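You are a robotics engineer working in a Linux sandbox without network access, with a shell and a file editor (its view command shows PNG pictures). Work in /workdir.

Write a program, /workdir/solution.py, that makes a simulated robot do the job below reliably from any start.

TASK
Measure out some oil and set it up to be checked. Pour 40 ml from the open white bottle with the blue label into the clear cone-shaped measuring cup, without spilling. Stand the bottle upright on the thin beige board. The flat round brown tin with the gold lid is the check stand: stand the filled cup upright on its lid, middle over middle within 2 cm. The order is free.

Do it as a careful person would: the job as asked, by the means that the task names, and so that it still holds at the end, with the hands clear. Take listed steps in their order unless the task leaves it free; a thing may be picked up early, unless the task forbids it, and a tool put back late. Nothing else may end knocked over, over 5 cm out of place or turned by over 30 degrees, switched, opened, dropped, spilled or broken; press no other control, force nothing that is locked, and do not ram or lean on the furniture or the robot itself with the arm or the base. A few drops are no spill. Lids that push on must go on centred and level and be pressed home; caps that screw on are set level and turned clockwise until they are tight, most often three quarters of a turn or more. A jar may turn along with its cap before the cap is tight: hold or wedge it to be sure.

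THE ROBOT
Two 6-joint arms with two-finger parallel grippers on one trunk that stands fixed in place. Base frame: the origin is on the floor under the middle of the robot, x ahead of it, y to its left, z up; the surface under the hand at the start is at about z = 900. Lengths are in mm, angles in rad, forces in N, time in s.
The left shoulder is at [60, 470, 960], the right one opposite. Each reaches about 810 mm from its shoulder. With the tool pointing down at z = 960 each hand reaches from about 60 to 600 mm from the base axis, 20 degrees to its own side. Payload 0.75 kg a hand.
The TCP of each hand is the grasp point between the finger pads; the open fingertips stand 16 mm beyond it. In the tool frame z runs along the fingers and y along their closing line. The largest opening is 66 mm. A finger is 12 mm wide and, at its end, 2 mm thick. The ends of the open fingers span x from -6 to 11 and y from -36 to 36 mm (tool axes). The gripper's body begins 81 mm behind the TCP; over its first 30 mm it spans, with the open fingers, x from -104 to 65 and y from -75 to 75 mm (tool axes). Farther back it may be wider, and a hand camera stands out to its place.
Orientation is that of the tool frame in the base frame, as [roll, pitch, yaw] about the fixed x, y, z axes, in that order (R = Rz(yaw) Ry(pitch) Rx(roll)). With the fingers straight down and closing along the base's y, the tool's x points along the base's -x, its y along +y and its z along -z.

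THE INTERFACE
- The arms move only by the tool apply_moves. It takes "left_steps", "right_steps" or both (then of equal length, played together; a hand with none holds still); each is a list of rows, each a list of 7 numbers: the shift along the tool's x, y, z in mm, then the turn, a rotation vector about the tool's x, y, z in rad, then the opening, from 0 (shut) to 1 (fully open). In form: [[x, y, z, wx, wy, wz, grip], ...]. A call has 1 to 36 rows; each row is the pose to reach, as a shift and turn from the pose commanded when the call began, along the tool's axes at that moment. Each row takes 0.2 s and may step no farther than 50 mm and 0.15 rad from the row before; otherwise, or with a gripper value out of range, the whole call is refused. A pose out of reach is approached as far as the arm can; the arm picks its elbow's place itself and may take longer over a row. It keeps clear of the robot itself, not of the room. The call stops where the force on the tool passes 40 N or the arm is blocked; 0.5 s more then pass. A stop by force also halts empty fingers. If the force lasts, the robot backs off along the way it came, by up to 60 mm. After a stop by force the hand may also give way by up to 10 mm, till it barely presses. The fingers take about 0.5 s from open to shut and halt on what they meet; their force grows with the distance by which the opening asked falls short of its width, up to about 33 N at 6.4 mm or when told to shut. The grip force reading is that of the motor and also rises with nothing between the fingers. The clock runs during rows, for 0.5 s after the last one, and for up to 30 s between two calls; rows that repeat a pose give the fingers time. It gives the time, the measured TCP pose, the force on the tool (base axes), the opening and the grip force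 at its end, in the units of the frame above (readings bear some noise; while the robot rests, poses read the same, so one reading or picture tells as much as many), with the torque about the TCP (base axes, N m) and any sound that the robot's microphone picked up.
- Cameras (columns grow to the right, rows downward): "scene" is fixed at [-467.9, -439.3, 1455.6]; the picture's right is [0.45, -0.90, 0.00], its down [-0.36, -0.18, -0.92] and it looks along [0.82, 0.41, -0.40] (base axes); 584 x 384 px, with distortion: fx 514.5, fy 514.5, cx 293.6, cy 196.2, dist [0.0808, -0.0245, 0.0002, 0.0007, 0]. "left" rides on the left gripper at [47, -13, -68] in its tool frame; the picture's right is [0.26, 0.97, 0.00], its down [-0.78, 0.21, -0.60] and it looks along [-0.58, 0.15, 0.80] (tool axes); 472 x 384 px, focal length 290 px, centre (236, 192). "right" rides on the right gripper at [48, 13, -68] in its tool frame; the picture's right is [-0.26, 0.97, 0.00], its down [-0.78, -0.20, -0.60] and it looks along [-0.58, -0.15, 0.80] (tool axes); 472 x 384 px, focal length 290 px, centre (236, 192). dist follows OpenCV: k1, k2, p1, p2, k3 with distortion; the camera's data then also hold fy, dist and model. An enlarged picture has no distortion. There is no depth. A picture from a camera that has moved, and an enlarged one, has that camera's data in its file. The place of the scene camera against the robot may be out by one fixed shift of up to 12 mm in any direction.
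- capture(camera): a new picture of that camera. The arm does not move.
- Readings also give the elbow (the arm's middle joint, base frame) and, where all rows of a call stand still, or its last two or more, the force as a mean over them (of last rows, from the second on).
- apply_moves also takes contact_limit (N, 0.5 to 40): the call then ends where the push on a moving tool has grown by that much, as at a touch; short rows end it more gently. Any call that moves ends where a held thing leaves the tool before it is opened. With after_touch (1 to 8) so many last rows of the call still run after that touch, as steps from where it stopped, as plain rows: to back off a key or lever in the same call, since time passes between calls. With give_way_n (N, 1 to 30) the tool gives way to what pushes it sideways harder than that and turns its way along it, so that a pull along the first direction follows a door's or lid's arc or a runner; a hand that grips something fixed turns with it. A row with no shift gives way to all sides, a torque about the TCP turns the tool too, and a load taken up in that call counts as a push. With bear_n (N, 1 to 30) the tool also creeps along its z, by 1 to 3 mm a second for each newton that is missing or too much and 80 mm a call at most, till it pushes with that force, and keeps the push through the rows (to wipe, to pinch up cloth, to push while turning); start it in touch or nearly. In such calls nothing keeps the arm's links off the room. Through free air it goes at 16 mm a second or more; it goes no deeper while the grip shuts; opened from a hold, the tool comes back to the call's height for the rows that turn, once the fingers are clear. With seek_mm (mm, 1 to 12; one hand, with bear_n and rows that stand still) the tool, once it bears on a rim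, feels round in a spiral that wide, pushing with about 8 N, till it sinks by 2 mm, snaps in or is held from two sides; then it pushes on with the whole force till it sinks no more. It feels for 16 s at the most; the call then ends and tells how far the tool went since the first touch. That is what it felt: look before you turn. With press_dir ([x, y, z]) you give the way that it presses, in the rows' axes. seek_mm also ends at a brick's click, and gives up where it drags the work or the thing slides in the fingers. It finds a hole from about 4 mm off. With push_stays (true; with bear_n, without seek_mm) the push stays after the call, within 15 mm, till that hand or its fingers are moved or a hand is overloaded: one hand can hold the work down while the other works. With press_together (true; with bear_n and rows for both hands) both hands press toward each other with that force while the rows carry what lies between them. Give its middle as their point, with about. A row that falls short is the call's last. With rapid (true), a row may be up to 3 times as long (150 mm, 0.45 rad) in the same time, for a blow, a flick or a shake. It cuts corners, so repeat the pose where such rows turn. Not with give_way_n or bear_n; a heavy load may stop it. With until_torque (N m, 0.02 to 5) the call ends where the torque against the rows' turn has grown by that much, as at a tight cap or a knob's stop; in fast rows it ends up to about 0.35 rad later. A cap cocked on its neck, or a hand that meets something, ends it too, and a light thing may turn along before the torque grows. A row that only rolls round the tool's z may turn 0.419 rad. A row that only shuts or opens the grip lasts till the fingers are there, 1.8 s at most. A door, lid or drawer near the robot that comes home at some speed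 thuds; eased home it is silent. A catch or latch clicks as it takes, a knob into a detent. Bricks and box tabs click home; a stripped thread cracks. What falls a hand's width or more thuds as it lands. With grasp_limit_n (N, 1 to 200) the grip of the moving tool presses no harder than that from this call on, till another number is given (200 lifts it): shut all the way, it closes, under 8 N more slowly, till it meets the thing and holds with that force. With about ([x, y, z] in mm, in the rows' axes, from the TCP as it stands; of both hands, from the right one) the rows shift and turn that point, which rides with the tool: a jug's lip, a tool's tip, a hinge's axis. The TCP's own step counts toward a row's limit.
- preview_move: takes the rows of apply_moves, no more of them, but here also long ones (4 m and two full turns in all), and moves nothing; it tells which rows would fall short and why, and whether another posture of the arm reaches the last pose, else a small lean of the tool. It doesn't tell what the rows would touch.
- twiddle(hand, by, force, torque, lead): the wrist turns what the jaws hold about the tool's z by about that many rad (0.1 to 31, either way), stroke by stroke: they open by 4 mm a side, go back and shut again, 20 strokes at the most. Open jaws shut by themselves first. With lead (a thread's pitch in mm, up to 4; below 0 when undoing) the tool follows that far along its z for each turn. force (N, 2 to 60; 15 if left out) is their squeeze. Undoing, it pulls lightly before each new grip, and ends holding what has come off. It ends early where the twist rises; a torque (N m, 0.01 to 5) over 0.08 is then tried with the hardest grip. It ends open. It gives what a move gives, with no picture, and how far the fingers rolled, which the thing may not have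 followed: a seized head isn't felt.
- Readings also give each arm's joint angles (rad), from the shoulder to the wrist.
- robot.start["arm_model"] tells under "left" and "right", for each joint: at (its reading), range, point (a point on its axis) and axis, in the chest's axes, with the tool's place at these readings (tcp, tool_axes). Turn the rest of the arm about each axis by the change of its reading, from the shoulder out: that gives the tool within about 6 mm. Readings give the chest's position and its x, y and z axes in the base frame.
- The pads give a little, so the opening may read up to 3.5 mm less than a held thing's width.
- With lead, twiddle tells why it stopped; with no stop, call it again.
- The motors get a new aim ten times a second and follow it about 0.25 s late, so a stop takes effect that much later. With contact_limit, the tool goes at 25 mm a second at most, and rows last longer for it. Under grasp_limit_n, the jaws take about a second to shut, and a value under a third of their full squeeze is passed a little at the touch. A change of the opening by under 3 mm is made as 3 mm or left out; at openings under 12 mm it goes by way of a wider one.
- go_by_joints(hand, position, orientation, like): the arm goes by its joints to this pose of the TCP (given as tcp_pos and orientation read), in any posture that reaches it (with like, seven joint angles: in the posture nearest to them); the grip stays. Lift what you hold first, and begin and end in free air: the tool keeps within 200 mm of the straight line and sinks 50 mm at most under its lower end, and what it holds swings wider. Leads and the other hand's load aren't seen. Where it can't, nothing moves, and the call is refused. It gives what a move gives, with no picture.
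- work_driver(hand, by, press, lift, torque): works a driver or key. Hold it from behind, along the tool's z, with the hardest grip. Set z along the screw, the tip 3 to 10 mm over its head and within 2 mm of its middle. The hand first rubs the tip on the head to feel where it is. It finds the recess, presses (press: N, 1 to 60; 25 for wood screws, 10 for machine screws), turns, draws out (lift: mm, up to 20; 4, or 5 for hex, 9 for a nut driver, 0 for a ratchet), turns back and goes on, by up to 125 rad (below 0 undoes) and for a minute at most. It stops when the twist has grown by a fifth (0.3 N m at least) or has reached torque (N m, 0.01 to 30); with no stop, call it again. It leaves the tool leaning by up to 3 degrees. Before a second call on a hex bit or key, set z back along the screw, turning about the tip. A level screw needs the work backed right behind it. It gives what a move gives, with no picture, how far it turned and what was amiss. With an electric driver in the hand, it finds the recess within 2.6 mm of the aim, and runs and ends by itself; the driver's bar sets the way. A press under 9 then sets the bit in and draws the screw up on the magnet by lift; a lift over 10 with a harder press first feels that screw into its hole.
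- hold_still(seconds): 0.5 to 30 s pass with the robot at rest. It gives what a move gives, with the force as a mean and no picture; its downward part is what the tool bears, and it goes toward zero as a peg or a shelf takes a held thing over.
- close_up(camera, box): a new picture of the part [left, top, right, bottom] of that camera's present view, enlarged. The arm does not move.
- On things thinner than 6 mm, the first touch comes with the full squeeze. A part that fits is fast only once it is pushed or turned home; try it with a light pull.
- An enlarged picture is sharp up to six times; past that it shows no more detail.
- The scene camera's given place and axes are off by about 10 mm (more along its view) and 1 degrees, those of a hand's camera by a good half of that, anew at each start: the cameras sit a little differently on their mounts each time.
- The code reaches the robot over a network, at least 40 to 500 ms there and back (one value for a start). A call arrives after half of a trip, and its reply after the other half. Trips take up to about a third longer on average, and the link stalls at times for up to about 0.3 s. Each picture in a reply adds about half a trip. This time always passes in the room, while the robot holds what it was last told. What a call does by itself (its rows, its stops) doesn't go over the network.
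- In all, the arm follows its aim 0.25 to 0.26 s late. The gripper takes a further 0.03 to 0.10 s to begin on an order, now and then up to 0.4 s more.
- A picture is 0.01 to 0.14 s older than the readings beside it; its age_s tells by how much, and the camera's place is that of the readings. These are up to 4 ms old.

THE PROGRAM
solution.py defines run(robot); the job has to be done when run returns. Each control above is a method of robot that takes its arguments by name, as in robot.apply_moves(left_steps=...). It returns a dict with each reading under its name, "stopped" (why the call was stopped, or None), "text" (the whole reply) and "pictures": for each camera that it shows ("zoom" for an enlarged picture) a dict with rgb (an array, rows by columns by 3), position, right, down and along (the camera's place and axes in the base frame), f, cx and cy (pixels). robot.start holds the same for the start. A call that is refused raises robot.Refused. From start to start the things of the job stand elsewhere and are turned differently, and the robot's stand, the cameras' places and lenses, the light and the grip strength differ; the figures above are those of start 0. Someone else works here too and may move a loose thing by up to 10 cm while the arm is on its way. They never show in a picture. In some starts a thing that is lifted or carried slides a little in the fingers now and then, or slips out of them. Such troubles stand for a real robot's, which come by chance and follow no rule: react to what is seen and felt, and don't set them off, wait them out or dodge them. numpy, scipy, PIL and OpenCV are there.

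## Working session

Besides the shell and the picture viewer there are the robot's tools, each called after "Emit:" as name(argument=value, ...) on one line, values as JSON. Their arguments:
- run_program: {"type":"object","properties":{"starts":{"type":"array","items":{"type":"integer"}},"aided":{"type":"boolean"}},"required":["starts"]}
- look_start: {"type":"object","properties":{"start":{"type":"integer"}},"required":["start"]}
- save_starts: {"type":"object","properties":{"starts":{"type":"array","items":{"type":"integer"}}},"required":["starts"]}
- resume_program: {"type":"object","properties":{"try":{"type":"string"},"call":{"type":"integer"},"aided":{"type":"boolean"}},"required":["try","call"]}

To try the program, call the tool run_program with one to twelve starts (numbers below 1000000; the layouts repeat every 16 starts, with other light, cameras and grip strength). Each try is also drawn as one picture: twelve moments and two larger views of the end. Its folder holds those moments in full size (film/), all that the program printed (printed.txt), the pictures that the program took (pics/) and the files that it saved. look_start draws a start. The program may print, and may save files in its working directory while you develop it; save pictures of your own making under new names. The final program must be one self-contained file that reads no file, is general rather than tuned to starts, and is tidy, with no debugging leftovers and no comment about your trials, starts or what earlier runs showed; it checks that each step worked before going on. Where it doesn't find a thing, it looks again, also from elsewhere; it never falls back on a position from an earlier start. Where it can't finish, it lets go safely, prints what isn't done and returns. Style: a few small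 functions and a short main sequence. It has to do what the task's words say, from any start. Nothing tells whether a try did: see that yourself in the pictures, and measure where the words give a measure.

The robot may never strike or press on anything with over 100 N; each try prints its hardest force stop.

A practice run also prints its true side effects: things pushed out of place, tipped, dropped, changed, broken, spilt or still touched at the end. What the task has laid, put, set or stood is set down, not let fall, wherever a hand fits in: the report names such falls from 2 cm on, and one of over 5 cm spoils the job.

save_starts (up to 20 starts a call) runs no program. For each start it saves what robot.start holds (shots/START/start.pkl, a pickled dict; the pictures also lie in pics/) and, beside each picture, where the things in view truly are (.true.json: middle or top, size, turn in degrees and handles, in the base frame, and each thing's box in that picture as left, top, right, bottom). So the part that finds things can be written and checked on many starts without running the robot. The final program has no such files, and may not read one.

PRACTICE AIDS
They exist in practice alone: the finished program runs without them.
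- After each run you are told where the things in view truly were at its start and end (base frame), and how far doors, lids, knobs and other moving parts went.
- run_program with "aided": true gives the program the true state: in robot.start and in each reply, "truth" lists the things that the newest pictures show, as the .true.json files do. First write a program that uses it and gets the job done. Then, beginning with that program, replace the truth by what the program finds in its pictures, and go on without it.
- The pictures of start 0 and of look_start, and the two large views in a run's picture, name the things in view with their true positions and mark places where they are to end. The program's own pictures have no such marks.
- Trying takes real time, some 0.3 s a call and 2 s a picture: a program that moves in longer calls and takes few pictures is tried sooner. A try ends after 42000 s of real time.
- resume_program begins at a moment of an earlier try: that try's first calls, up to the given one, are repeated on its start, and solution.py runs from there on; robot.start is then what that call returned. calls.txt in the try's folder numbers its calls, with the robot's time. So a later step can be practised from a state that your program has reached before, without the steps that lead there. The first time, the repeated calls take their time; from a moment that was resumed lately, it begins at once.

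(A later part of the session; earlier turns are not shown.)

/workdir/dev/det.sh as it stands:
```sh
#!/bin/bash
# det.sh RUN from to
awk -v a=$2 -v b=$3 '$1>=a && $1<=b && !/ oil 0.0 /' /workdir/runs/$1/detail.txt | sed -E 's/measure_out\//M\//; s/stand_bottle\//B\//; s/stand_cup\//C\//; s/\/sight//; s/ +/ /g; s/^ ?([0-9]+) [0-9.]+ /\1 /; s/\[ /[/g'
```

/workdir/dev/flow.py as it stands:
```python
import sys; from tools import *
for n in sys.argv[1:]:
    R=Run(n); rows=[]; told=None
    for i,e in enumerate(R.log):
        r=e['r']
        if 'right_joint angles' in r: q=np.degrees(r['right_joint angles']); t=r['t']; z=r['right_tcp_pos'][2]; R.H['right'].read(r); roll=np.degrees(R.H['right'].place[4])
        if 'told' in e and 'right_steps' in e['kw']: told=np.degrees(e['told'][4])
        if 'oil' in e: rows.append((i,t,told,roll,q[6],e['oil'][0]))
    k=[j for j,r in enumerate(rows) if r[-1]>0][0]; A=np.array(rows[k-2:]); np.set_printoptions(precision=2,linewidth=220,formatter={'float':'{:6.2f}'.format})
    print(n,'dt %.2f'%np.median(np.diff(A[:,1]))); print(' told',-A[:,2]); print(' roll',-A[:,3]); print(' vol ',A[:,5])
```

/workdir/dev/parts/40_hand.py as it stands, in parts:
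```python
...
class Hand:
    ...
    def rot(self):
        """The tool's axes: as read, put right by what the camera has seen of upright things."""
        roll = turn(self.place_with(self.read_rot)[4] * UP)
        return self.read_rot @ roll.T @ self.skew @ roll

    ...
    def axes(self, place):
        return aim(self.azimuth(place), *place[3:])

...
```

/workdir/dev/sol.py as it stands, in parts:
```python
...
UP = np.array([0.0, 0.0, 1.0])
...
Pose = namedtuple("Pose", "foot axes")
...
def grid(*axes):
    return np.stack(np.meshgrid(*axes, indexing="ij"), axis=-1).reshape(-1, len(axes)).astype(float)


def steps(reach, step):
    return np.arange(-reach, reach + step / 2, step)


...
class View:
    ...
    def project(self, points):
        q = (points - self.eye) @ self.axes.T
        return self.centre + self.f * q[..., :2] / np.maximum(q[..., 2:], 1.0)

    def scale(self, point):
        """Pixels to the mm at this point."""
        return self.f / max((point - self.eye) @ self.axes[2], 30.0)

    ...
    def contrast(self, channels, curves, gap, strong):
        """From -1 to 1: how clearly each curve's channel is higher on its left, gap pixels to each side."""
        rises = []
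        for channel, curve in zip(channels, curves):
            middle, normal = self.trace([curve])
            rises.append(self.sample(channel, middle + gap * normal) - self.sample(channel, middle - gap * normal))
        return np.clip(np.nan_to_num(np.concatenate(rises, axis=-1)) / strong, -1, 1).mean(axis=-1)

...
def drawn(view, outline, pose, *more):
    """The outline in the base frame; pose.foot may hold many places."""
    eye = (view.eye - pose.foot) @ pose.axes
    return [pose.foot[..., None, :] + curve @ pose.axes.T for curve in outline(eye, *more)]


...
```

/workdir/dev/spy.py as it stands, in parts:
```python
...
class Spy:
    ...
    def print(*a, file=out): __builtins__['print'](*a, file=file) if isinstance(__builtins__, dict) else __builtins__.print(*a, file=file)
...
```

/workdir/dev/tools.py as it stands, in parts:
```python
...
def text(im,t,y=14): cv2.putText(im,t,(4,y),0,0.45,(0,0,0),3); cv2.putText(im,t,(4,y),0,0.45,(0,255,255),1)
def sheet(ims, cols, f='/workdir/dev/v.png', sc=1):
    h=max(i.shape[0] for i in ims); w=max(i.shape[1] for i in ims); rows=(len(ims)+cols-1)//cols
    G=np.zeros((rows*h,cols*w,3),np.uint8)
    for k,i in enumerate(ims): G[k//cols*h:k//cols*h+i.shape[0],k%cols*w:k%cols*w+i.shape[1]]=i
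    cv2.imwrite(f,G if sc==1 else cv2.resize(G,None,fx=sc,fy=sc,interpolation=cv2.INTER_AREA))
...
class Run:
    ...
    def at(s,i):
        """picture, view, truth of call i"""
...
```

```bash
cd /workdir/dev; cat parts/50_job.py
```

```text
# ---------------------------------------------------------------- finding things

last_seen = {}


def sight(hand, shape, near, reach, leeway=0.0):
    """The thing's pose, if the hand's camera shows it standing within reach of a point."""
    view = hand.look(near + shape.middle * UP, shape.size + 2 * reach)
    pose, share = match_cup(view, near, reach) if shape is CUP else match_standing(view, shape, near, reach)
    share -= max(abs(pose.foot[2] - near[2]) - 15, 0) / 100
    if share > shape.sure - leeway:
        return hand.level(pose) if share > shape.sure and shape is not OIL else pose


def resight(hand, shape, reach):
    """The same for a thing that should be near where it was last seen."""
    pose = sight(hand, shape, last_seen[shape.name], reach, leeway=0.22)
    if not pose:
        raise Trouble(f"the {shape.name} is no longer where it was")
    last_seen[shape.name] = pose.foot
    return pose


def guesses(hand, shape):
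    """Where the thing may be: where it was last seen, then whatever a sweep outward from there shows."""
    spots = grid([400, 280, 520], steps(400, 200), [BENCH])
    first = last_seen.get(shape.name, spots[2])
    if shape.name in last_seen:
        yield first
    costs = length((spots - first) * [3, 1, 0]) + 0.5 * length(spots - hand.shoulder)
    for spot in [first, *(spot for spot in spots[costs.argsort()] if length(spot - first) > 50)]:
        place = hand.vantage(spot, 290, 300)
        if length((place[:3] - hand.other.pos) * FLAT) > 200:
            hand.go(place, speed=45, within=60)
            pose = sight(hand, shape, spot, 150, leeway=0.15)
            if pose:
                yield np.r_[pose.foot[:2], spot[2]]


def find(hand, shape):
    """The pose at the first guess that a closer look confirms."""
    for guess in guesses(hand, shape):
        hand.go(hand.vantage(guess, 240, 230), within=40)
        pose = sight(hand, shape, guess, 45)
        if pose:
            last_seen[shape.name] = pose.foot
            return pose
    raise Trouble(f"the {shape.name} is not to be seen")


# ---------------------------------------------------------------- taking, carrying and setting down

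Grasp = namedtuple("Grasp", "shape height pitch force")
Load = namedtuple("Load", "grasp pose width origin")  # the pose is in the tool's frame

BOTTLE_GRASP, CUP_GRASP = Grasp(BOTTLE, 80, 0.2, 35), Grasp(OIL, 36, 0.95, 16)
PADS = np.array([4.5, 0.0, 0.0])
RISE = np.array([0.0, 0.0, 1.0, 0.0, 0.0])


def held(hand):
    return Pose(hand.pos + hand.rot @ hand.load.pose.foot, hand.rot @ hand.load.pose.axes)


def in_tool(hand, pose):
    return Pose((pose.foot - hand.pos) @ hand.rot, hand.rot.T @ pose.axes)


def bringing(hand, goal, height=0.0, roll=0.0):
    """The place at which the held thing's axis, at this height over its foot, comes to the goal."""
    foot, axes = hand.load.pose
    return hand.placing(foot + height * axes[:, 2], goal, hand.load.grasp.pitch, roll)


def check_hold(hand):
    """Make sure that the thing still sits well in the fingers, and note how."""
    grasp, expected = hand.load.grasp, held(hand)
    feet = expected.foot + grid(steps(4, 2), steps(4, 2), steps(20, 2))
    pose, share = match(hand.look(), grasp.shape, [Pose(feet, expected.axes)], lean=0.08)
    height = (hand.pos - pose.foot) @ pose.axes[:, 2]
    if share < 0.42 or abs(height - grasp.height) > 18:
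        raise Trouble(f"the {grasp.shape.name} has slipped")
    hand.load = hand.load._replace(pose=in_tool(hand, pose))


def take(hand, grasp):
    """Come up to the thing along the fingers, looking again on the way, grip it and lift it."""
    foot = find(hand, grasp.shape).foot
    steepest = np.interp(hand.radius(foot), [640, 695], [1.0, 0.68])  # flatter fingers reach farther
    grasp = grasp._replace(pitch=min(grasp.pitch, steepest))
    for back in 110, 72, 48, 32, 16, 0:
        place = hand.backed(hand.placing(PADS, foot + grasp.height * UP, grasp.pitch), back)
        hand.go(place, speed=6 + back / 5, within=max(back / 8, 4.5))
        if back:
            foot = resight(hand, grasp.shape, max(0.6 * back, 12)).foot
    hand.squeeze(grasp.force)
    if hand.opening < 45:
        raise Trouble(f"the fingers missed the {grasp.shape.name}")
    hand.load = Load(grasp, in_tool(hand, Pose(foot, np.eye(3))), hand.opening, hand.place)
    hand.go(hand.place + 40 * RISE, speed=10, within=10)
    check_hold(hand)


def carry(hand, place):
    """Take the load there, rising first, and swinging the arm where it is drawn in the most."""
    if place[2] - hand.pos[2] > 20:
        hand.go(hand.place + (place[2] - hand.pos[2]) * RISE, speed=15, within=12)
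    near, far = sorted((hand.pos, place[:3]), key=hand.radius)
    corner = hand.shoulder * FLAT + polar(hand.radius(near), hand.azimuth(far), max(near[2], far[2]))
    hand.go(np.r_[corner, place[3:]], speed=15, within=25)
    hand.go(place, speed=15, within=10)


def lower(hand):
    """Let the load down in short steps, until the hand no longer follows. At first its joints stick."""
    slack, heights = 28 + max(hand.told[2] - hand.pos[2], 0), [hand.pos[2]] * 2
    while slack > 0 and heights[0] - heights[-1] < 90:
        hand.shift(-4 * RISE)
        heights.append(hand.pos[2])
        slack = 7 if heights[-3] - heights[-1] > 6.5 else slack - 4 + heights[-2] - heights[-1]
    hand.shift(8 * RISE)


def release(hand):
    """Open the fingers and take them clear."""
    hand.load = None
    hand.squeeze(None)
    hand.go(hand.backed(hand.place, 75), speed=10, within=25)
    hand.go(hand.place + max(BENCH + 250 - hand.pos[2], 0) * RISE, within=25)


def let_go(hand):
    """Put back whatever the hand still holds, and clear the bench."""
    troubles = Trouble, hand.robot.Refused
    with suppress(*troubles):
        if hand.load:
            carry(hand, hand.load.origin + 40 * RISE)
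    with suppress(*troubles):
        if not hand.grip and hand.opening > 15:
            lower(hand)
    with suppress(*troubles):
        release(hand)
        hand.rest()


def off_middle(watcher, shape, near, base, gap=0.0):
    """The way from a thing to the middle of its base, given how far it is above that."""
    middle = along(resight(watcher, base, 20), TOPS[base.name])
    near = near * FLAT + (middle[2] + gap) * UP
    view = watcher.look(near + shape.middle * UP, shape.size + 80)
    pose, share = match_standing(view, shape, near, 48)
    if share < 0.3:
        raise Trouble(f"the {shape.name} is not to be seen over the {base.name}")
    ray = pose.foot - view.eye
    return (middle - view.eye - ray * (near - view.eye)[2] / ray[2]) * FLAT


def stand(hand, watcher, base, tolerance):
    """Stand the load on the middle of the base, as the other hand's camera shows the two."""
    shape, top = hand.load.grasp.shape, BENCH + TOPS[base.name]
    place = bringing(hand, last_seen[base.name] * FLAT + (top + 25) * UP)
    carry(hand, place)
    check_hold(hand)
    watcher.go(watcher.vantage(last_seen[base.name], 300, 260), speed=45, within=40)
    resight(watcher, base, 140)
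    foot = held(hand).foot
    miss = off_middle(watcher, shape, foot, base, gap=foot[2] - top)
    for _ in range(3):
        hand.go(place, speed=10, within=10)
        place = place + np.r_[miss, 0, 0]
        hand.go(place, speed=10, within=5)
        lower(hand)
        foot = last_seen[shape.name] = held(hand).foot
        miss = off_middle(watcher, shape, foot, base)
        if length(miss) < 8:
            break
    release(hand)
    miss = length(off_middle(watcher, shape, foot, base))
    if miss > tolerance:
        raise Trouble(f"the {shape.name} stands off the middle of the {base.name}")
    print(f"The {shape.name} stands on the {base.name}, {miss:.0f} mm from its middle.")


# ---------------------------------------------------------------- pouring

DOSE = 40.0
TIP = np.radians([0.0, 0.0, 0.0, 0.0, -1.0])


def over(hand, cup):
    """The place from which the bottle's mouth tips over the middle of the cup."""
    return bringing(hand, cup.foot + 122 * UP, MOUTH + 4, -np.pi / 2) * [1, 1, 1, 1, 0]


def off_course(hand, view, cup, place, reach):
    """What has to be added to the place to pour from, by where the view shows the bottle's mouth."""
    foot, axes = held(hand)
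    ought = Pose(foot + (over(hand, cup) - place)[:3], axes)
    feet = ought.foot + grid(steps(reach, NECK.step), steps(reach, NECK.step), steps(reach, 9)) @ view.axes
    pose, share = match(view, NECK, [Pose(feet, axes)], lean=0.05)
    if share < 0.4:
        raise Trouble("the bottle's mouth is not to be seen")
    return np.r_[along(ought, MOUTH) - along(pose, MOUTH), 0, 0]


class Gauge:
    """A hand's camera, kept on the cup and on the bottle's mouth above it."""

    def __init__(self, watcher):
        self.watcher, self.volume = watcher, 0.0
        find(watcher, CUP)
        self.cup = self.placed = resight(watcher, CUP, 20)
        self.first = self.look()

    def look(self):
        return self.watcher.look(self.cup.foot + 90 * UP, 200)

    def read(self):
        """Look again and give the oil in the cup in ml; gain is what has come since the last look."""
        self.view = self.look()
        if not self.volume:
            shift = cup_shift(self.view, self.first, self.placed)
            if length(shift) > 12:
                raise Trouble("the cup is no longer where it was")
            self.cup = Pose(self.placed.foot + shift, self.placed.axes)
        before, self.volume = self.volume, read_oil(self.view, self.cup)
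        self.gain = max(self.volume - before, 0)
        return self.volume


def steer(hand, gauge, tip):
    """Tip on by this many degrees, keeping the mouth over the cup."""
    if hand.place[4] < -2.0:
        raise Trouble("no more oil comes")
    miss = off_course(hand, gauge.view, gauge.cup, hand.place, 18)
    hand.shift(tip * TIP + 0.6 * miss * (length(miss) > 6))


def trickle(hand, gauge):
    """Tip on while the oil runs too slowly and back while it runs too fast, until most of the dose is in."""
    while gauge.read() + gauge.gain < DOSE - 8:
        steer(hand, gauge, max(0.75 - 0.16 * gauge.gain, -1) if gauge.volume else 1)
    hand.shift(-6 * TIP)
    hand.robot.hold_still(seconds=3)
    gauge.read()


def top_up(hand, gauge):
    """Add the rest in dashes, reading the oil at rest after each."""
    tip = 0.0
    while gauge.volume < DOSE - 1:
        steer(hand, gauge, tip)
        hand.play([hand.told + degrees * TIP for degrees in (3, 6, 6, 6, 6, 6, 6, 3, 0)])
        hand.robot.hold_still(seconds=3)
        wanted = np.clip((DOSE - gauge.read()) / 2, 1.2, 3)
        tip = np.clip(0.4 * (wanted - gauge.gain) + 0.09 * gauge.gain, -1.5, 1)


def pour(hand, watcher):
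    """Bring the bottle's mouth over the cup, by sight from the side, and fill that up to the dose."""
    for _ in range(2):
        gauge = Gauge(watcher)
        cup = gauge.cup
        place, aside = over(hand, cup), np.r_[turn(hand.azimuth(cup.foot) * UP) @ [-40, -80, 0], 0, 0]
        beside = place + aside + (hand.load.origin[2] + 45 - place[2]) * RISE
        carry(hand, beside)
    check_hold(hand)
    try:
        hand.go(beside + 42 * TIP, speed=15, within=10)
        for now, then, reach in (1, 0.35, 63), (0.35, 0, 27):
            view = watcher.look(cup.foot + 170 * UP + now * aside[:3], 150 + 2 * reach)
            place = place + off_course(hand, view, cup, place, reach)
            hand.go(place + then * aside + 48 * TIP, speed=10)
        trickle(hand, gauge)
        top_up(hand, gauge)
    finally:
        hand.shift((np.degrees(hand.told[4]) + 40) * TIP, speed=15)
        hand.go(place + aside, speed=15, within=15)
    return gauge.volume


# ---------------------------------------------------------------- the job

def measure_out(left, right):
    """pour 40 ml of oil into the cup"""
    left.rest()
    right.rest()
    find(right, BOARD)
    find(left, CUP)
    take(right, BOTTLE_GRASP)
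    print(f"The cup holds {pour(right, left):.0f} ml.")


def stand_bottle(left, right):
    """stand the bottle on the board"""
    if not right.load:
        find(right, BOARD)
        take(right, BOTTLE_GRASP)
    stand(right, left, BOARD, tolerance=30)


def stand_cup(left, right):
    """stand the cup on the tin"""
    find(left, TIN)
    take(left, CUP_GRASP)
    stand(left, right, TIN, tolerance=15)


def attempt(step, left, right):
    for _ in range(8):
        try:
            step(left, right)
            return True
        except (Trouble, left.robot.Refused) as trouble:
            print(f"Trouble: {trouble}.")
            for hand in (right, left) if left.load else (left, right):
                let_go(hand)
    return False


def run(robot):
    last_seen.clear()
    left, right = Hand(robot, "left"), Hand(robot, "right")
    left.other, right.other = right, left
    to_do = [measure_out, stand_bottle, stand_cup]
    while to_do and attempt(to_do[0], left, right):
        del to_do[0]
    for step in to_do:
        print(f"Not done: {step.__doc__}.")
```

```bash
cd /workdir/dev; cat spy.py; cat oils.py; cat show.py; cat tools.py; cat pours.py
```

```text
# ---- development only: record everything
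import pickle as _pk, sys as _sys, traceback as _tb, time as _time
_NAMES = {'bottle': 'oil bottle', 'cup': 'measuring cup', 'neck': 'oil bottle', 'board': 'batch board', 'tin': 'wax tin'}
def _stack():
    f, out = _sys._getframe(1), []
    while f:
        n = f.f_code.co_name
        if n == 'run': break
        if n not in ('f', 'w', 'play', 'shift', 'look', '_stack', '<genexpr>', 'resight', 'attempt', '__init__', 'guesses', 'read'): out.append(n)
        f = f.f_back
    return '/'.join(out[::-1])
class Spy:
    def __init__(s, robot):
        s.r, s.start, s.Refused, s.log = robot, robot.start, robot.Refused, []
        s.log.append(dict(call='start', tag='', kw={}, r=robot.start))
        s.truth = {t['name']: t for t in robot.start.get('truth', [])}
        s.t = 0
    def __getattr__(s, n):
        def f(**kw):
            r = getattr(s.r, n)(**kw)
            s.log.append(dict(call=n, tag=_stack(), kw=kw, r={k: v for k, v in r.items() if k != 'text' or r['stopped'] or n == 'go_by_joints' or 'out of reach' in v}))
            s.truth.update({t['name']: t for t in r.get('truth', [])}); s.t = r.get('t', s.t)
            return r
        return f
    def save(s):
        _pk.dump(s.log, open('log.pkl', 'wb'))
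    def foot(s, n):
        t = s.truth.get(_NAMES[n])
        return np.array([*t['centre'][:2], t['foot_top_z'][0]]) if t else np.full(3, np.nan)
_job = run
def run(robot):
    np.set_printoptions(precision=1, suppress=True, linewidth=170)
    spy = Spy(robot); G = globals()
    out = open('detail.txt', 'w')
    def print(*a, file=out): __builtins__['print'](*a, file=file) if isinstance(__builtins__, dict) else __builtins__.print(*a, file=file)
    G['print'] = lambda *a: (print(len(spy.log) - 1, *a), print(len(spy.log) - 1, *a, file=_sys.stdout))
    def wrap(name, show):
        g = G[name]
        def w(*a, **k):
            r = g(*a, **k); show(r, *a, **k); return r
        G[name] = w
    def note(shape, r):
        spy.log[-1].setdefault('fits', []).append((shape, tuple(r[0]), r[1]))
        print(f'{len(spy.log)-1:3d} {spy.t:6.1f}', spy.log[-1]['tag'], shape, f'{r[1]:.2f}', r[0].foot, 'err', r[0].foot - spy.foot(shape), f'tilt {np.degrees(np.arccos(min(r[0].axes[2, 2], 1))):.1f}')
    wrap('match', lambda r, view, shape, *a, **k: note(shape.name, r))
    wrap('match_cup', lambda r, *a, **k: note('cup', r))
    def oil(r, view, cup):
        spy.log[-1]['oil'] = (r, tuple(cup), tuple(cup))
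        m = [e for e in spy.log if 'right_joint angles' in e['r']][-1]['r']
        print(f'{len(spy.log)-1:3d} {spy.t:6.1f} oil {r:.1f}', cup.foot, 'q7 %.1f' % np.degrees(m['right_joint angles'][-1]))
    wrap('read_oil', oil)
    def om(r, watcher, shape, near, base, gap=0):
        print(f'{len(spy.log)-1:3d} {spy.t:6.1f} MISS', shape.name, r[:2], 'true', (spy.foot(base.name) - spy.foot(shape.name))[:2], f'gap {gap:.0f}')
    wrap('off_middle', om)
    def oc(r, hand, view, cup, place, reach):
        spy.log[-1]['miss'] = r
        print(f'{len(spy.log)-1:3d} {spy.t:6.1f} COURSE', r[:3], 'roll %.1f' % np.degrees(hand.place[4]))
    wrap('off_course', oc)
    _arr = Hand.arrived
    def w(self, reply, place):
        try: return _arr(self, reply, place)
        finally:
            spy.log[-1]['told'] = self.told.copy()
            if 'out of reach' in reply['text']: G['print']('SHORT', spy.log[-1]['tag'], [l[:130] for l in reply['text'].splitlines() if 'out of reach' in l])
    Hand.arrived = w
    _view = Hand.view_of
    def w(self, picture):
        spy.log[-1]['skew'] = self.skew.copy(); return _view(self, picture)
    Hand.view_of = w
    try:
        _job(spy)
    except Exception:
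        _tb.print_exc(file=_sys.stdout)
    finally:
        spy.save(); out.close()
import sys; from tools import *
# oils.py cols RUN:i,j  (re-evaluated; i+'p' plain)
ims=[]; LAST=[None]; _fe=sol.fit_edges
def FE(view,ch,outline,*a):
    r=_fe(view,ch,outline,*a); LAST[0]=(sys._getframe(1).f_locals['cup'],r[0],OIL.middle); return r
for a in sys.argv[2:]:
    n,ii=a.split(':'); R=Run(n)
    for i in ii.split(','):
        plain=i.endswith('p'); i=int(i.rstrip('p')); pic,v,T=R.at(i); cup=Pose(*R.log[i]['oil'][2]); sol.fit_edges=FE; vol=read_oil(v,cup); p=LAST[0] and nudged(*LAST[0])
        im=canvas(pic,None,2)
        if vol and not plain: draw(im,v,[*drawn(v,oil_outline,p,L:=np.interp(vol,25*np.arange(8),np.r_[OIL_FLOOR,TICKS])),p.foot+arc(oil_radius(L),L,0,6.3,40)@p.axes.T],sc=2)
        u=np.int32(v.project(cup.foot+22*UP)*2); im=cv2.copyMakeBorder(im,200,200,200,200,0)[u[1]+50:u[1]+300,u[0]+75:u[0]+325].copy(); text(im,f'{i} {vol:.1f}'); ims.append(im)
sheet(ims,int(sys.argv[1]))
import sys; from tools import *
# show.py cols scale RUN:i,j,k ...
ims=[]
for a in sys.argv[3:]:
    n,ii=a.split(':'); R=Run(n); ims+=[R.show(int(i.rstrip('p')),plain=i.endswith('p')) for i in ii.split(',')]
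sheet(ims,int(sys.argv[1]),sc=float(sys.argv[2]))
import sys, pickle, json, glob, time, numpy as np, cv2
sys.path.insert(0,'/workdir/dev')
import sol
from sol import *
class Fake:
    def __init__(s, start): s.start=start
def start(s): return pickle.load(open(f'/workdir/shots/{s}/start.pkl','rb'))
def hands(st):
    H={}
    for h in ('left','right'):
        H[h]=Hand(Fake(st),h)
    return H
def canvas(pic, view=None, sc=1):
    im=pic['rgb'][:,:,::-1].copy()
    if view is not None: im[~view.shown]=im[~view.shown]//2+np.uint8([60,0,0])
    return cv2.resize(im,None,fx=sc,fy=sc,interpolation=cv2.INTER_CUBIC) if sc!=1 else im
def draw(im, view, curves, col=(0,255,0), sc=1, normals=False):
    for c in curves:
        u=view.project(c)*sc-.5
        if np.abs(u).max()<5000: cv2.polylines(im,[np.int32(np.round(u*16))],False,col,1,cv2.LINE_AA,4)
    if normals:
        for m,n in zip(*view.trace(curves)): cv2.line(im,tuple(int(i) for i in m*sc),tuple(int(i) for i in m*sc+6*n),(0,0,255))
def text(im,t,y=14): cv2.putText(im,t,(4,y),0,0.45,(0,0,0),3); cv2.putText(im,t,(4,y),0,0.45,(0,255,255),1)
def sheet(ims, cols, f='/workdir/dev/v.png', sc=1):
    h=max(i.shape[0] for i in ims); w=max(i.shape[1] for i in ims); rows=(len(ims)+cols-1)//cols
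    G=np.zeros((rows*h,cols*w,3),np.uint8)
    for k,i in enumerate(ims): G[k//cols*h:k//cols*h+i.shape[0],k%cols*w:k%cols*w+i.shape[1]]=i
    cv2.imwrite(f,G if sc==1 else cv2.resize(G,None,fx=sc,fy=sc,interpolation=cv2.INTER_AREA))
np.set_printoptions(precision=2,suppress=True,linewidth=170)
NAMES=dict(bottle='oil bottle',cup='measuring cup',board='batch board',tin='wax tin')
def records(run):
    """yield (tag, side, picture, hand, truth) for each picture of a spied run"""
    log=pickle.load(open(run+'/log.pkl','rb')); st=log[0]['r']; H=hands(st)
    T={t['name']:t for t in st.get('truth',[])}
    for i,e in enumerate(log[1:]):
        T={**T,**{t['name']:t for t in e['r'].get('truth',[])}}
        if e['call']=='apply_moves':
            for h in H:
                if h+'_steps' in e['kw']: H[h].grip=e['kw'][h+'_steps'][-1][6]
        if e['call'] in ('capture','close_up') and e['kw']['camera']!='scene':
            side=e['kw']['camera']; pic=list(e['r']['pictures'].values())[0]
            yield e['tag'],side,pic,H[side],T
def foot(T,n):
    t=T[NAMES.get(n,n)]; return np.array([*t['centre'][:2],t['foot_top_z'][0]])
SH={'bottle':BOTTLE,'tin':TIN,'board':BOARD,'cup':OIL,'neck':NECK}
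class Run:
    def __init__(s,name):
        s.dir=(glob.glob(f'/workdir/runs/{name}') or glob.glob(f'/workdir/runs/{name}*'))[0]; s.log=pickle.load(open(s.dir+'/log.pkl','rb')); s.H=hands(s.log[0]['r'])
    def at(s,i):
        """picture, view, truth of call i"""
        T={}
        for e in s.log[:i+1]:
            T.update({t['name']:t for t in e['r'].get('truth',[])})
            if e['call']=='apply_moves':
                for h in s.H:
                    if h+'_steps' in e['kw']: s.H[h].grip=e['kw'][h+'_steps'][-1][6]
                    s.H[h].read(e['r'])
        e=s.log[i]; pic=list(e['r']['pictures'].values())[0]; s.hand=s.H[e['kw']['camera']]
        s.hand.skew=e.get('skew',np.eye(3))
        return pic,s.hand.view_of(pic),T
    def show(s,i,sc=1,plain=False):
        pic,v,T=s.at(i); im=canvas(pic,None,sc); e=s.log[i]
        for name,pose,share in ([] if plain else e.get('fits',[])):
            pose=Pose(*pose)
            if name=='cup' and ('observe' in e['tag'] or 'pour' in e['tag']):
                draw(im,v,[pose.foot+arc(cup_radius(z),z,0,2*np.pi,40)@pose.axes.T for z in (0,75)],sc=sc)
            elif name in SH: draw(im,v,drawn(v,SH[name].outline,pose),sc=sc)
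            text(im,f'{name} {share:.2f}',30)
        if 'oil' in e and e['oil'][0] and not plain:
            draw(im,v,drawn(v,oil_outline,Pose(*e['oil'][1]),np.interp(e['oil'][0],25*np.arange(8),np.r_[OIL_FLOOR,TICKS])),sc=sc); text(im,'%.1f ml'%e['oil'][0],30)
        text(im,f"{i} {e['tag'][-40:]}")
        return im
import sys; from tools import *
np.set_printoptions(precision=1)
def mouth(T):
    t=T['oil bottle']; return t
for n in sys.argv[1:]:
    R=Run(n); k=0
    rows=[(i,e) for i,e in enumerate(R.log) if 'oil' in e or 'miss' in e]
    for j,(i,e) in enumerate(rows):
        vol=e['oil'][0] if 'oil' in e else None
        if not (vol or j<3 or j%8==0): continue
        pic,v,T=R.at(i); f={x[0]:x for x in e.get('fits',[])}; h=R.H['right']; b=T['oil bottle']; c=foot(T,'cup')
        A=aim(h.azimuth(c),0)[:,[2,1,0]]*[1,1,-1]
        s=f"{i} vol {vol and round(vol,1)} tilt {b['tilt']} cup {f['cup'][2] if 'cup' in f else 0:.2f}"
        if 'neck' in f:
            p=Pose(*f['neck'][1]); cup=Pose(*[x for _,x in rows if 'oil' in x][0]['oil'][2])
            ax=polar(np.sin(np.radians(b['tilt'])),heading(p.axes[:,2]),np.cos(np.radians(b['tilt'])))
            s+=f" neck {f['neck'][2]:.2f} seen {(along(p,MOUTH)-cup.foot)@A} true {(np.array(b['centre'])+(MOUTH-79)*ax-c)@A} miss {e['miss'][:3]@A if 'miss' in e else ''}"
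        print(s)
```

```bash
cd /workdir/dev; python oils.py 3 024_start10:216,219,223,227,231,235; python flow.py 024_start10 | tail -30
```

```text
024_start10 dt 1.10
 told [ 91.56  92.56  93.56  93.22  93.58  93.80  94.30  94.28  94.48  94.61  94.92  88.92  88.92  89.92  90.33  90.27]
 roll [ 91.12  92.37  92.95  92.95  93.17  93.45  94.02  94.09  94.09  94.38  94.99  89.28  89.07  90.17  90.38  90.42]
 vol  [  0.00   0.00   6.82   9.26  12.60  14.14  18.99  22.40  26.27  29.01  30.98  28.52  19.46  22.02  26.07  50.07]
```

View /workdir/dev/v.png

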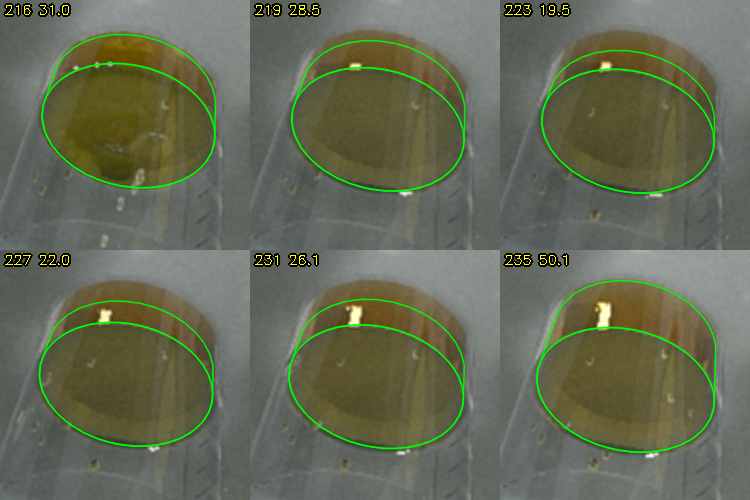

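```bash
cd /workdir/dev; cat oilset.py oilvar.py; cat > t.py <<'E'
from tools import *
ims=[]
for n,i in ('024_start10',223),('024_start10',231),('024_start10',235):
    R=Run(n); pic,v,T=R.at(i); cup=Pose(*R.log[i]['oil'][2]); u=np.int32(v.project(cup.foot+12*UP))
    for ch in 'yellow','red','warm','light':
        a=getattr(v,ch)[max(u[1]-60,0):u[1]+60,u[0]-60:u[0]+60]; a=(a-np.median(a[:5]))
        im=cv2.applyColorMap(np.uint8(np.clip(128+a*255,0,255)),cv2.COLORMAP_TURBO); im=cv2.resize(im,None,fx=2,fy=2); text(im,ch); ims.append(im)
sheet(ims,4)
E
python t.py
```

```text
import sys; from tools import *
# collect OIL pictures: (run,i,tag,pic,eye,axes,hidden,balance,true foot,tilt, logged fit)
out=[]
for n in sys.argv[1:]:
    R=Run(n); prev=None
    for i,e in enumerate(R.log):
        if e['tag'].startswith('stand_cup') and e.get('fits') and e['fits'][0][0]=='cup':
            pic,v,T=R.at(i); t=T['measuring cup']; h=R.hand
            hidden=[h.pos+p@h.rot.T for p in h.fingers if h.grip==1]
            out.append(dict(run=n,i=i,tag=e['tag'],pic=pic,eye=v.eye,axes=v.axes,hidden=hidden,bal=h.balance,true=np.array(t['centre'])-37.5*UP,tilt=t['tilt'],fit=e['fits'][0],tcp=h.pos.copy(),rot=h.rot.copy()))
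pickle.dump(out,open('oilset.pkl','wb')); print(len(out))
import sys; from tools import *
from multiprocessing import Pool
S=pickle.load(open('oilset.pkl','rb'))
def view(d):
    v=View(d['pic'],d['eye'],d['axes'],d['hidden'],d['bal']); v.red=v.warm-v.yellow; return v
def band(eye,n=28):
    first,last=facing(eye,26)
    return [*oil_outline(eye), arc(oil_radius(OIL_MARK),OIL_MARK,last-.3,first+.3,n)]
V={'red':OIL._replace(outline=lambda e:band(e,16),channels=['red','red','yellow','red','red'],strong=.1),
   'r28':OIL._replace(outline=lambda e:band(e,28),channels=['red','red','yellow','red','red'],strong=.1)}
def kind(d):
    k=d['tag'].split('/'); on=d['true'][2]>920
    if 'check_hold' in k: return 'hold'+('T' if d['tilt']>10 else '')
    if 'off_middle' in k: return 'watch'+('T' if d['tilt']>10 else '')
    return ('find' if 'find' in k else 'take')+('-tin' if on else '')
def fit(d,sh,seed=0):
    v=view(d); k=kind(d); r=np.random.default_rng(d['i']+seed); f=Pose(*d['fit'][1]).foot
    if k.startswith('hold'):
        near=f+r.uniform(-3,3,3); return v,match(v,sh,[Pose(near+grid(steps(4,2),steps(4,2),steps(20,2)),np.eye(3))],lean=.08)
    near=d['true']+r.uniform(-6,6,3)
    return v,match_standing(v,sh,near,20 if k.startswith('take') else 48)
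def one(d):
    return {n:(lambda p,s:(p.foot-d['true'],s))(*fit(d,sh,d['seed'])[1]) for n,sh in V.items()}
if __name__=='__main__':
    S=[d for d in S if (lambda v:(lambda u:(u>0).all() and (u<[472,384]).all())(v.project(d['true']+15*UP)))(view(d))]
    S=[dict(d,seed=1000*k) for d in S for k in range(3)]
    with Pool(2) as P: O=P.map(one,S)
    for k in sorted({kind(d) for d in S}):
        for n in V:
            o=[r[n] for d,r in zip(S,O) if kind(d)==k]; e=length(np.array([x[0] for x in o])); s=np.array([x[1] for x in o])
            print(f'{k:9s} {n:5s} n{len(o):3d} err med {np.median(e):4.1f} p90 {np.percentile(e,90):4.1f} max {e.max():4.1f} share min {s.min():.2f} p10 {np.percentile(s,10):.2f} med {np.median(s):.2f} max {s.max():.2f}')
```

View /workdir/dev/v.png

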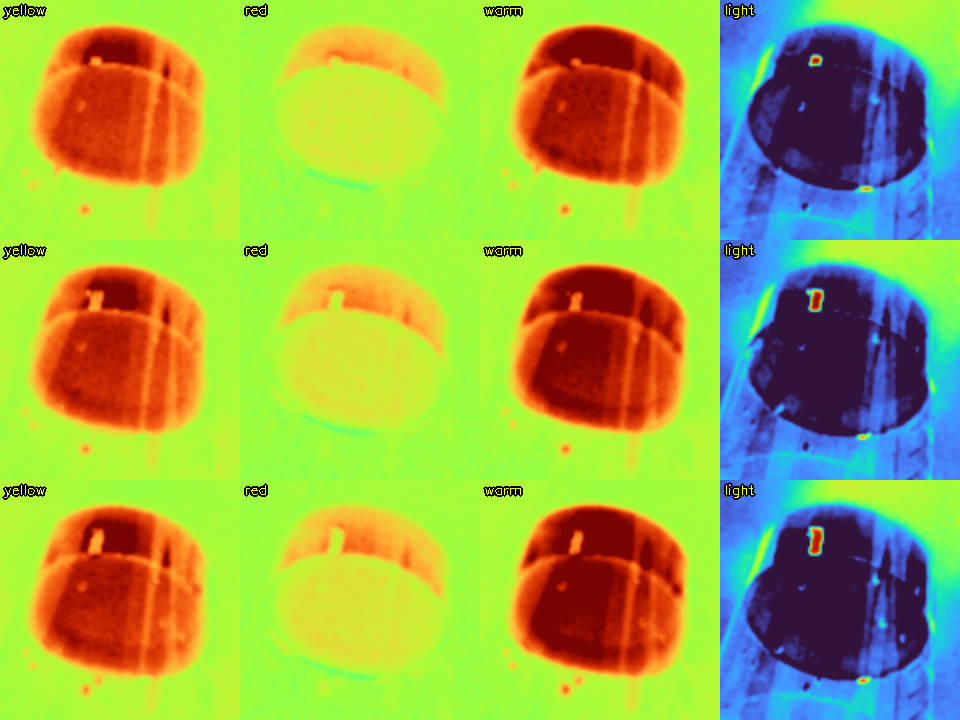

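```bash
cd /workdir/dev; cat > t.py <<'E'
from tools import *
R=Run('024_start10')
for i,e in enumerate(R.log):
    if 'oil' in e and (e['oil'][0] or i%5==0):
        pic,view,T=R.at(i); cup=Pose(*e['oil'][2])
        channels, gap = [view.yellow] * 4 + [view.red], 1.2 * view.scale(cup.foot)
        tries = grid(steps(7.5, 1.5), steps(12, 1), np.arange(1.5, 36, 0.7))
        feet = cup.foot + tries[:, :2] @ view.axes[:2]
        scores = view.contrast(channels, drawn(view, oil_outline, Pose(feet, cup.axes), tries[:, 2:]), gap, 0.15)
        print(i,round(e['oil'][0],1),tries[scores.argmax()],scores.max().round(2),cup.foot,view.eye, R.H['left'].joints)
E
python t.py; ./det.sh 024_start10 100 150
```

```text
110 0.0 [-3. 12.  5.] 0.04 [442.06 -16.26 895.07] [ 293.78  154.08 1126.02] [0.9  0.06 0.   1.49 0.   1.17 0.01]
120 0.0 [0.  7.  4.3] 0.04 [442.06 -16.26 895.07] [ 293.77  154.19 1126.32] [0.9  0.06 0.   1.49 0.   1.17 0.01]
130 0.0 [1.5 2.  1.5] 0.04 [442.06 -16.26 895.07] [ 293.87  154.59 1126.63] [0.9  0.06 0.   1.49 0.   1.17 0.01]
140 0.0 [-1.5 12.  30.9] 0.04 [442.06 -16.26 895.07] [ 293.87  154.49 1127.43] [0.9  0.05 0.   1.49 0.   1.17 0.01]
150 0.0 [-1.5 11.  10.6] 0.03 [442.06 -16.26 895.07] [ 293.67  155.1  1127.94] [0.9  0.05 0.   1.49 0.   1.17 0.01]
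160 0.0 [ 0.   8.  35.1] 0.03 [442.06 -16.26 895.07] [ 293.57  155.3  1128.34] [0.9  0.05 0.   1.49 0.   1.17 0.01]
170 0.0 [-1.5  7.  19. ] 0.03 [442.06 -16.26 895.07] [ 293.37  155.4  1128.85] [0.9  0.05 0.   1.49 0.   1.17 0.01]
180 0.0 [-1.5 10.  34.4] 0.03 [442.06 -16.26 895.07] [ 293.16  155.4  1129.15] [0.9  0.05 0.   1.49 0.   1.17 0.01]
190 0.0 [-1.5  7.  35.1] 0.03 [442.06 -16.26 895.07] [ 293.06  155.51 1129.56] [0.9  0.05 0.   1.49 0.   1.17 0.01]
200 6.8 [0.  1.  2.2] 0.52 [442.38 -16.45 895.66] [ 293.36  155.71 1130.06] [0.9  0.05 0.   1.49 0.   1.17 0.01]
202 9.3 [0.  1.  4.3] 0.73 [442.38 -16.45 895.66] [ 293.36  155.71 1130.16] [0.9  0.05 0.   1.49 0.   1.17 0.01]
204 12.6 [0.  1.  5.7] 0.79 [442.38 -16.45 895.66] [ 293.36  155.71 1130.16] [0.9  0.05 0.   1.49 0.   1.17 0.01]
206 14.1 [0.  1.  6.4] 0.78 [442.38 -16.45 895.66] [ 293.26  155.81 1130.26] [0.9  0.05 0.   1.49 0.   1.17 0.01]
208 19.0 [0.  1.  8.5] 0.8 [442.38 -16.45 895.66] [ 293.26  155.81 1130.26] [0.9  0.05 0.   1.49 0.   1.17 0.01]
210 22.4 [0.  2.  8.5] 0.88 [442.38 -16.45 895.66] [ 293.26  155.81 1130.36] [0.9  0.05 0.   1.49 0.   1.17 0.01]
212 26.3 [0.  2.  9.9] 0.85 [442.38 -16.45 895.66] [ 293.26  155.81 1130.36] [0.9  0.05 0.   1.49 0.   1.17 0.01]
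214 29.0 [ 0.   2.  10.6] 0.86 [442.38 -16.45 895.66] [ 293.16  155.71 1130.36] [0.9  0.05 0.   1.49 0.   1.17 0.01]
216 31.0 [ 0.  2. 12.] 0.86 [442.38 -16.45 895.66] [ 293.16  155.81 1130.37] [0.9  0.05 0.   1.49 0.   1.17 0.01]
219 28.5 [-1.5  6.   7.1] 0.7 [442.38 -16.45 895.66] [ 293.06  155.81 1130.67] [0.9  0.05 0.   1.49 0.   1.17 0.01]
223 19.5 [-1.5  6.   7.8] 0.71 [442.38 -16.45 895.66] [ 293.06  155.91 1130.87] [0.9  0.04 0.   1.49 0.   1.17 0.01]
227 22.0 [-1.5  6.   9.2] 0.71 [442.38 -16.45 895.66] [ 292.86  156.01 1131.17] [0.9  0.04 0.   1.49 0.   1.17 0.01]
231 26.1 [-1.5  5.  12. ] 0.7 [442.38 -16.45 895.66] [ 292.76  156.12 1131.37] [0.9  0.04 0.   1.49 0.   1.17 0.01]
235 50.1 [ 0.   1.  19.7] 0.67 [442.38 -16.45 895.66] [ 292.75  156.12 1131.58] [0.9  0.04 0.   1.49 0.   1.17 0.01]
102 M/pour/check_hold bottle 0.81 [540.3 -134.2 946.5] err [-0.7 12.8 3.5] tilt 2.5
104 M/pour neck 0.77 [571.1 -169.8 945.7] err [25.1 -18.8 0.7] tilt 33.9
104 COURSE [-3.9 4.1 12.4] roll -41.6
106 M/pour neck 0.77 [555. -121.4 949. ] err [34. -24.4 9. ] tilt 41.7
106 COURSE [-1.3 -0.6 -3.5] roll -48.0
108 M/pour/trickle neck 0.81 [543.4 -89.1 947.6] err [35.4 -23.1 11.6] tilt 42.4
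108 COURSE [1.1 -1.5 -1.1] roll -47.9
110 M/pour/trickle neck 0.81 [544. -88.5 948. ] err [36. -22.5 12. ] tilt 43.1
110 COURSE [1.2 -2.6 -0.8] roll -48.7
112 M/pour/trickle neck 0.81 [545.1 -87.9 948.8] err [36.1 -22.9 11.8] tilt 43.9
112 COURSE [1.1 -3.1 -1. ] roll -49.7
114 M/pour/trickle neck 0.83 [546.6 -88.6 951. ] err [38.6 -23.6 13. ] tilt 45.6
114 COURSE [1.3 -3.7 -1.2] roll -51.2
116 M/pour/trickle neck 0.84 [547.8 -90.2 951.5] err [38.8 -25.2 13.5] tilt 46.4
116 COURSE [0.6 -3. -0.8] roll -52.0
118 M/pour/trickle neck 0.84 [547.6 -90.5 951.4] err [38.6 -25.5 14.4] tilt 47.1
118 COURSE [1.2 -3.5 0. ] roll -52.9
120 M/pour/trickle neck 0.83 [548.9 -90.4 953.6] err [39.9 -25.4 14.6] tilt 48.6
120 COURSE [1.6 -4.3 -0.5] roll -54.2
122 M/pour/trickle neck 0.83 [549.7 -91.2 954.2] err [40.7 -26.2 15.2] tilt 49.2
122 COURSE [1. -4. -0.6] roll -54.9
124 M/pour/trickle neck 0.83 [551. -91.8 956.3] err [41. -26.8 15.3] tilt 50.6
124 COURSE [1.1 -4.3 -0.9] roll -56.1
126 M/pour/trickle neck 0.81 [551.2 -90.8 957. ] err [42.2 -26.8 16. ] tilt 51.3
126 COURSE [1.6 -5.3 -1. ] roll -57.0
128 M/pour/trickle neck 0.81 [552.1 -92. 957.8] err [42.1 -27. 15.8] tilt 52.0
128 COURSE [0.9 -4.9 -1. ] roll -57.9
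130 M/pour/trickle neck 0.81 [552.2 -91.3 959.5] err [43.2 -27.3 16.5] tilt 53.1
130 COURSE [1.9 -6.1 -1.3] roll -59.0
132 M/pour/trickle neck 0.81 [554.8 -93.5 961.4] err [43.8 -27.5 16.4] tilt 54.0
132 COURSE [-0.1 -4.3 -2.3] roll -59.7
134 M/pour/trickle neck 0.81 [556. -94.8 963. ] err [44. -28.8 17. ] tilt 55.1
134 COURSE [-0.6 -3.9 -2.6] roll -60.9
136 M/pour/trickle neck 0.83 [556.7 -96.2 964. ] err [44.7 -29.2 17. ] tilt 56.1
136 COURSE [-0.9 -3.3 -2.5] roll -62.0
138 M/pour/trickle neck 0.84 [556.6 -95.2 965.1] err [45.6 -29.2 17.1] tilt 57.1
138 COURSE [0.3 -4.5 -2.3] roll -63.1
140 M/pour/trickle neck 0.83 [557.2 -96.4 966.5] err [45.2 -29.4 18.5] tilt 58.2
140 COURSE [0.3 -4.4 -2.1] roll -64.0
142 M/pour/trickle neck 0.91 [557.5 -97.3 967.1] err [45.5 -30.3 19.1] tilt 59.0
142 COURSE [0.3 -4.1 -1.7] roll -64.7
144 M/pour/trickle neck 0.86 [558. -98.8 967.9] err [45. -30.8 18.9] tilt 59.9
144 COURSE [-0.1 -3.6 -1.6] roll -65.8
146 M/pour/trickle neck 0.81 [558.1 -98.5 969.3] err [46.1 -31.5 19.3] tilt 60.9
146 COURSE [0.6 -4.3 -1.5] roll -66.9
148 M/pour/trickle neck 0.81 [558.5 -99. 969.4] err [45.5 -31. 19.4] tilt 61.6
148 COURSE [0.4 -4.2 -1.1] roll -67.9
150 M/pour/trickle neck 0.83 [558.2 -98.2 970.2] err [46.2 -31.2 19.2] tilt 62.4
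150 COURSE [1.4 -5.2 -0.9] roll -69.0
```

```bash
cd /workdir/dev; ls ../runs; cat > oilall.py <<'E'
from tools import *
out=[]
for d in sorted(glob.glob('/workdir/runs/02[0124]_start*')):
    n=d.split('/')[-1]
    try: R=Run(n)
    except Exception as ex: print(n,ex); continue
    idx=[i for i,e in enumerate(R.log) if 'oil' in e]
    for k,i in enumerate(idx):
        e=R.log[i]
        nxt=R.log[idx[min(k+2,len(idx)-1)]]['oil'][0]
        if not(e['oil'][0] or nxt or k%15==0): continue
        pic,v,T=R.at(i); h=R.hand
        hidden=[h.pos+p@h.rot.T for p in h.fingers if h.grip==1]
        cup=e['oil'][2] if n>'021' else [x for x in R.log if 'oil' in x][0]['oil'][2]
        out.append(dict(run=n,i=i,tag=e['tag'],pic=pic,eye=v.eye,axes=v.axes,hidden=hidden,bal=h.balance,cup=cup,vol=e['oil'][0],rest=R.log[i-1]['call']=='hold_still'))
pickle.dump(out,open('oilall.pkl','wb')); print(len(out))
E
python oilall.py
```

```text
002_start7
003_start0
004_start7
005_start7
006_start7
007_start7
010_start16
010_start17
010_start18
010_start19
010_start20
010_start21
010_start22
010_start24
011_start0
012_start0
013_start13
014_start0
015_start0
016_start0
017_start1
017_start13
017_start2
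017_start3
018_start13
018_start25
018_start26
018_start27
018_start28
018_start3
018_start30
018_start31
018_start34
018_start39
019_start1
019_start13
020_start13
020_start2
020_start3
020_start7
021_start0
021_start4
021_start5
021_start6
022_start0
022_start10
022_start11
022_start8
022_start9
023_start10
024_start10
024_start12
024_start14
024_start15
024_start26
271
```

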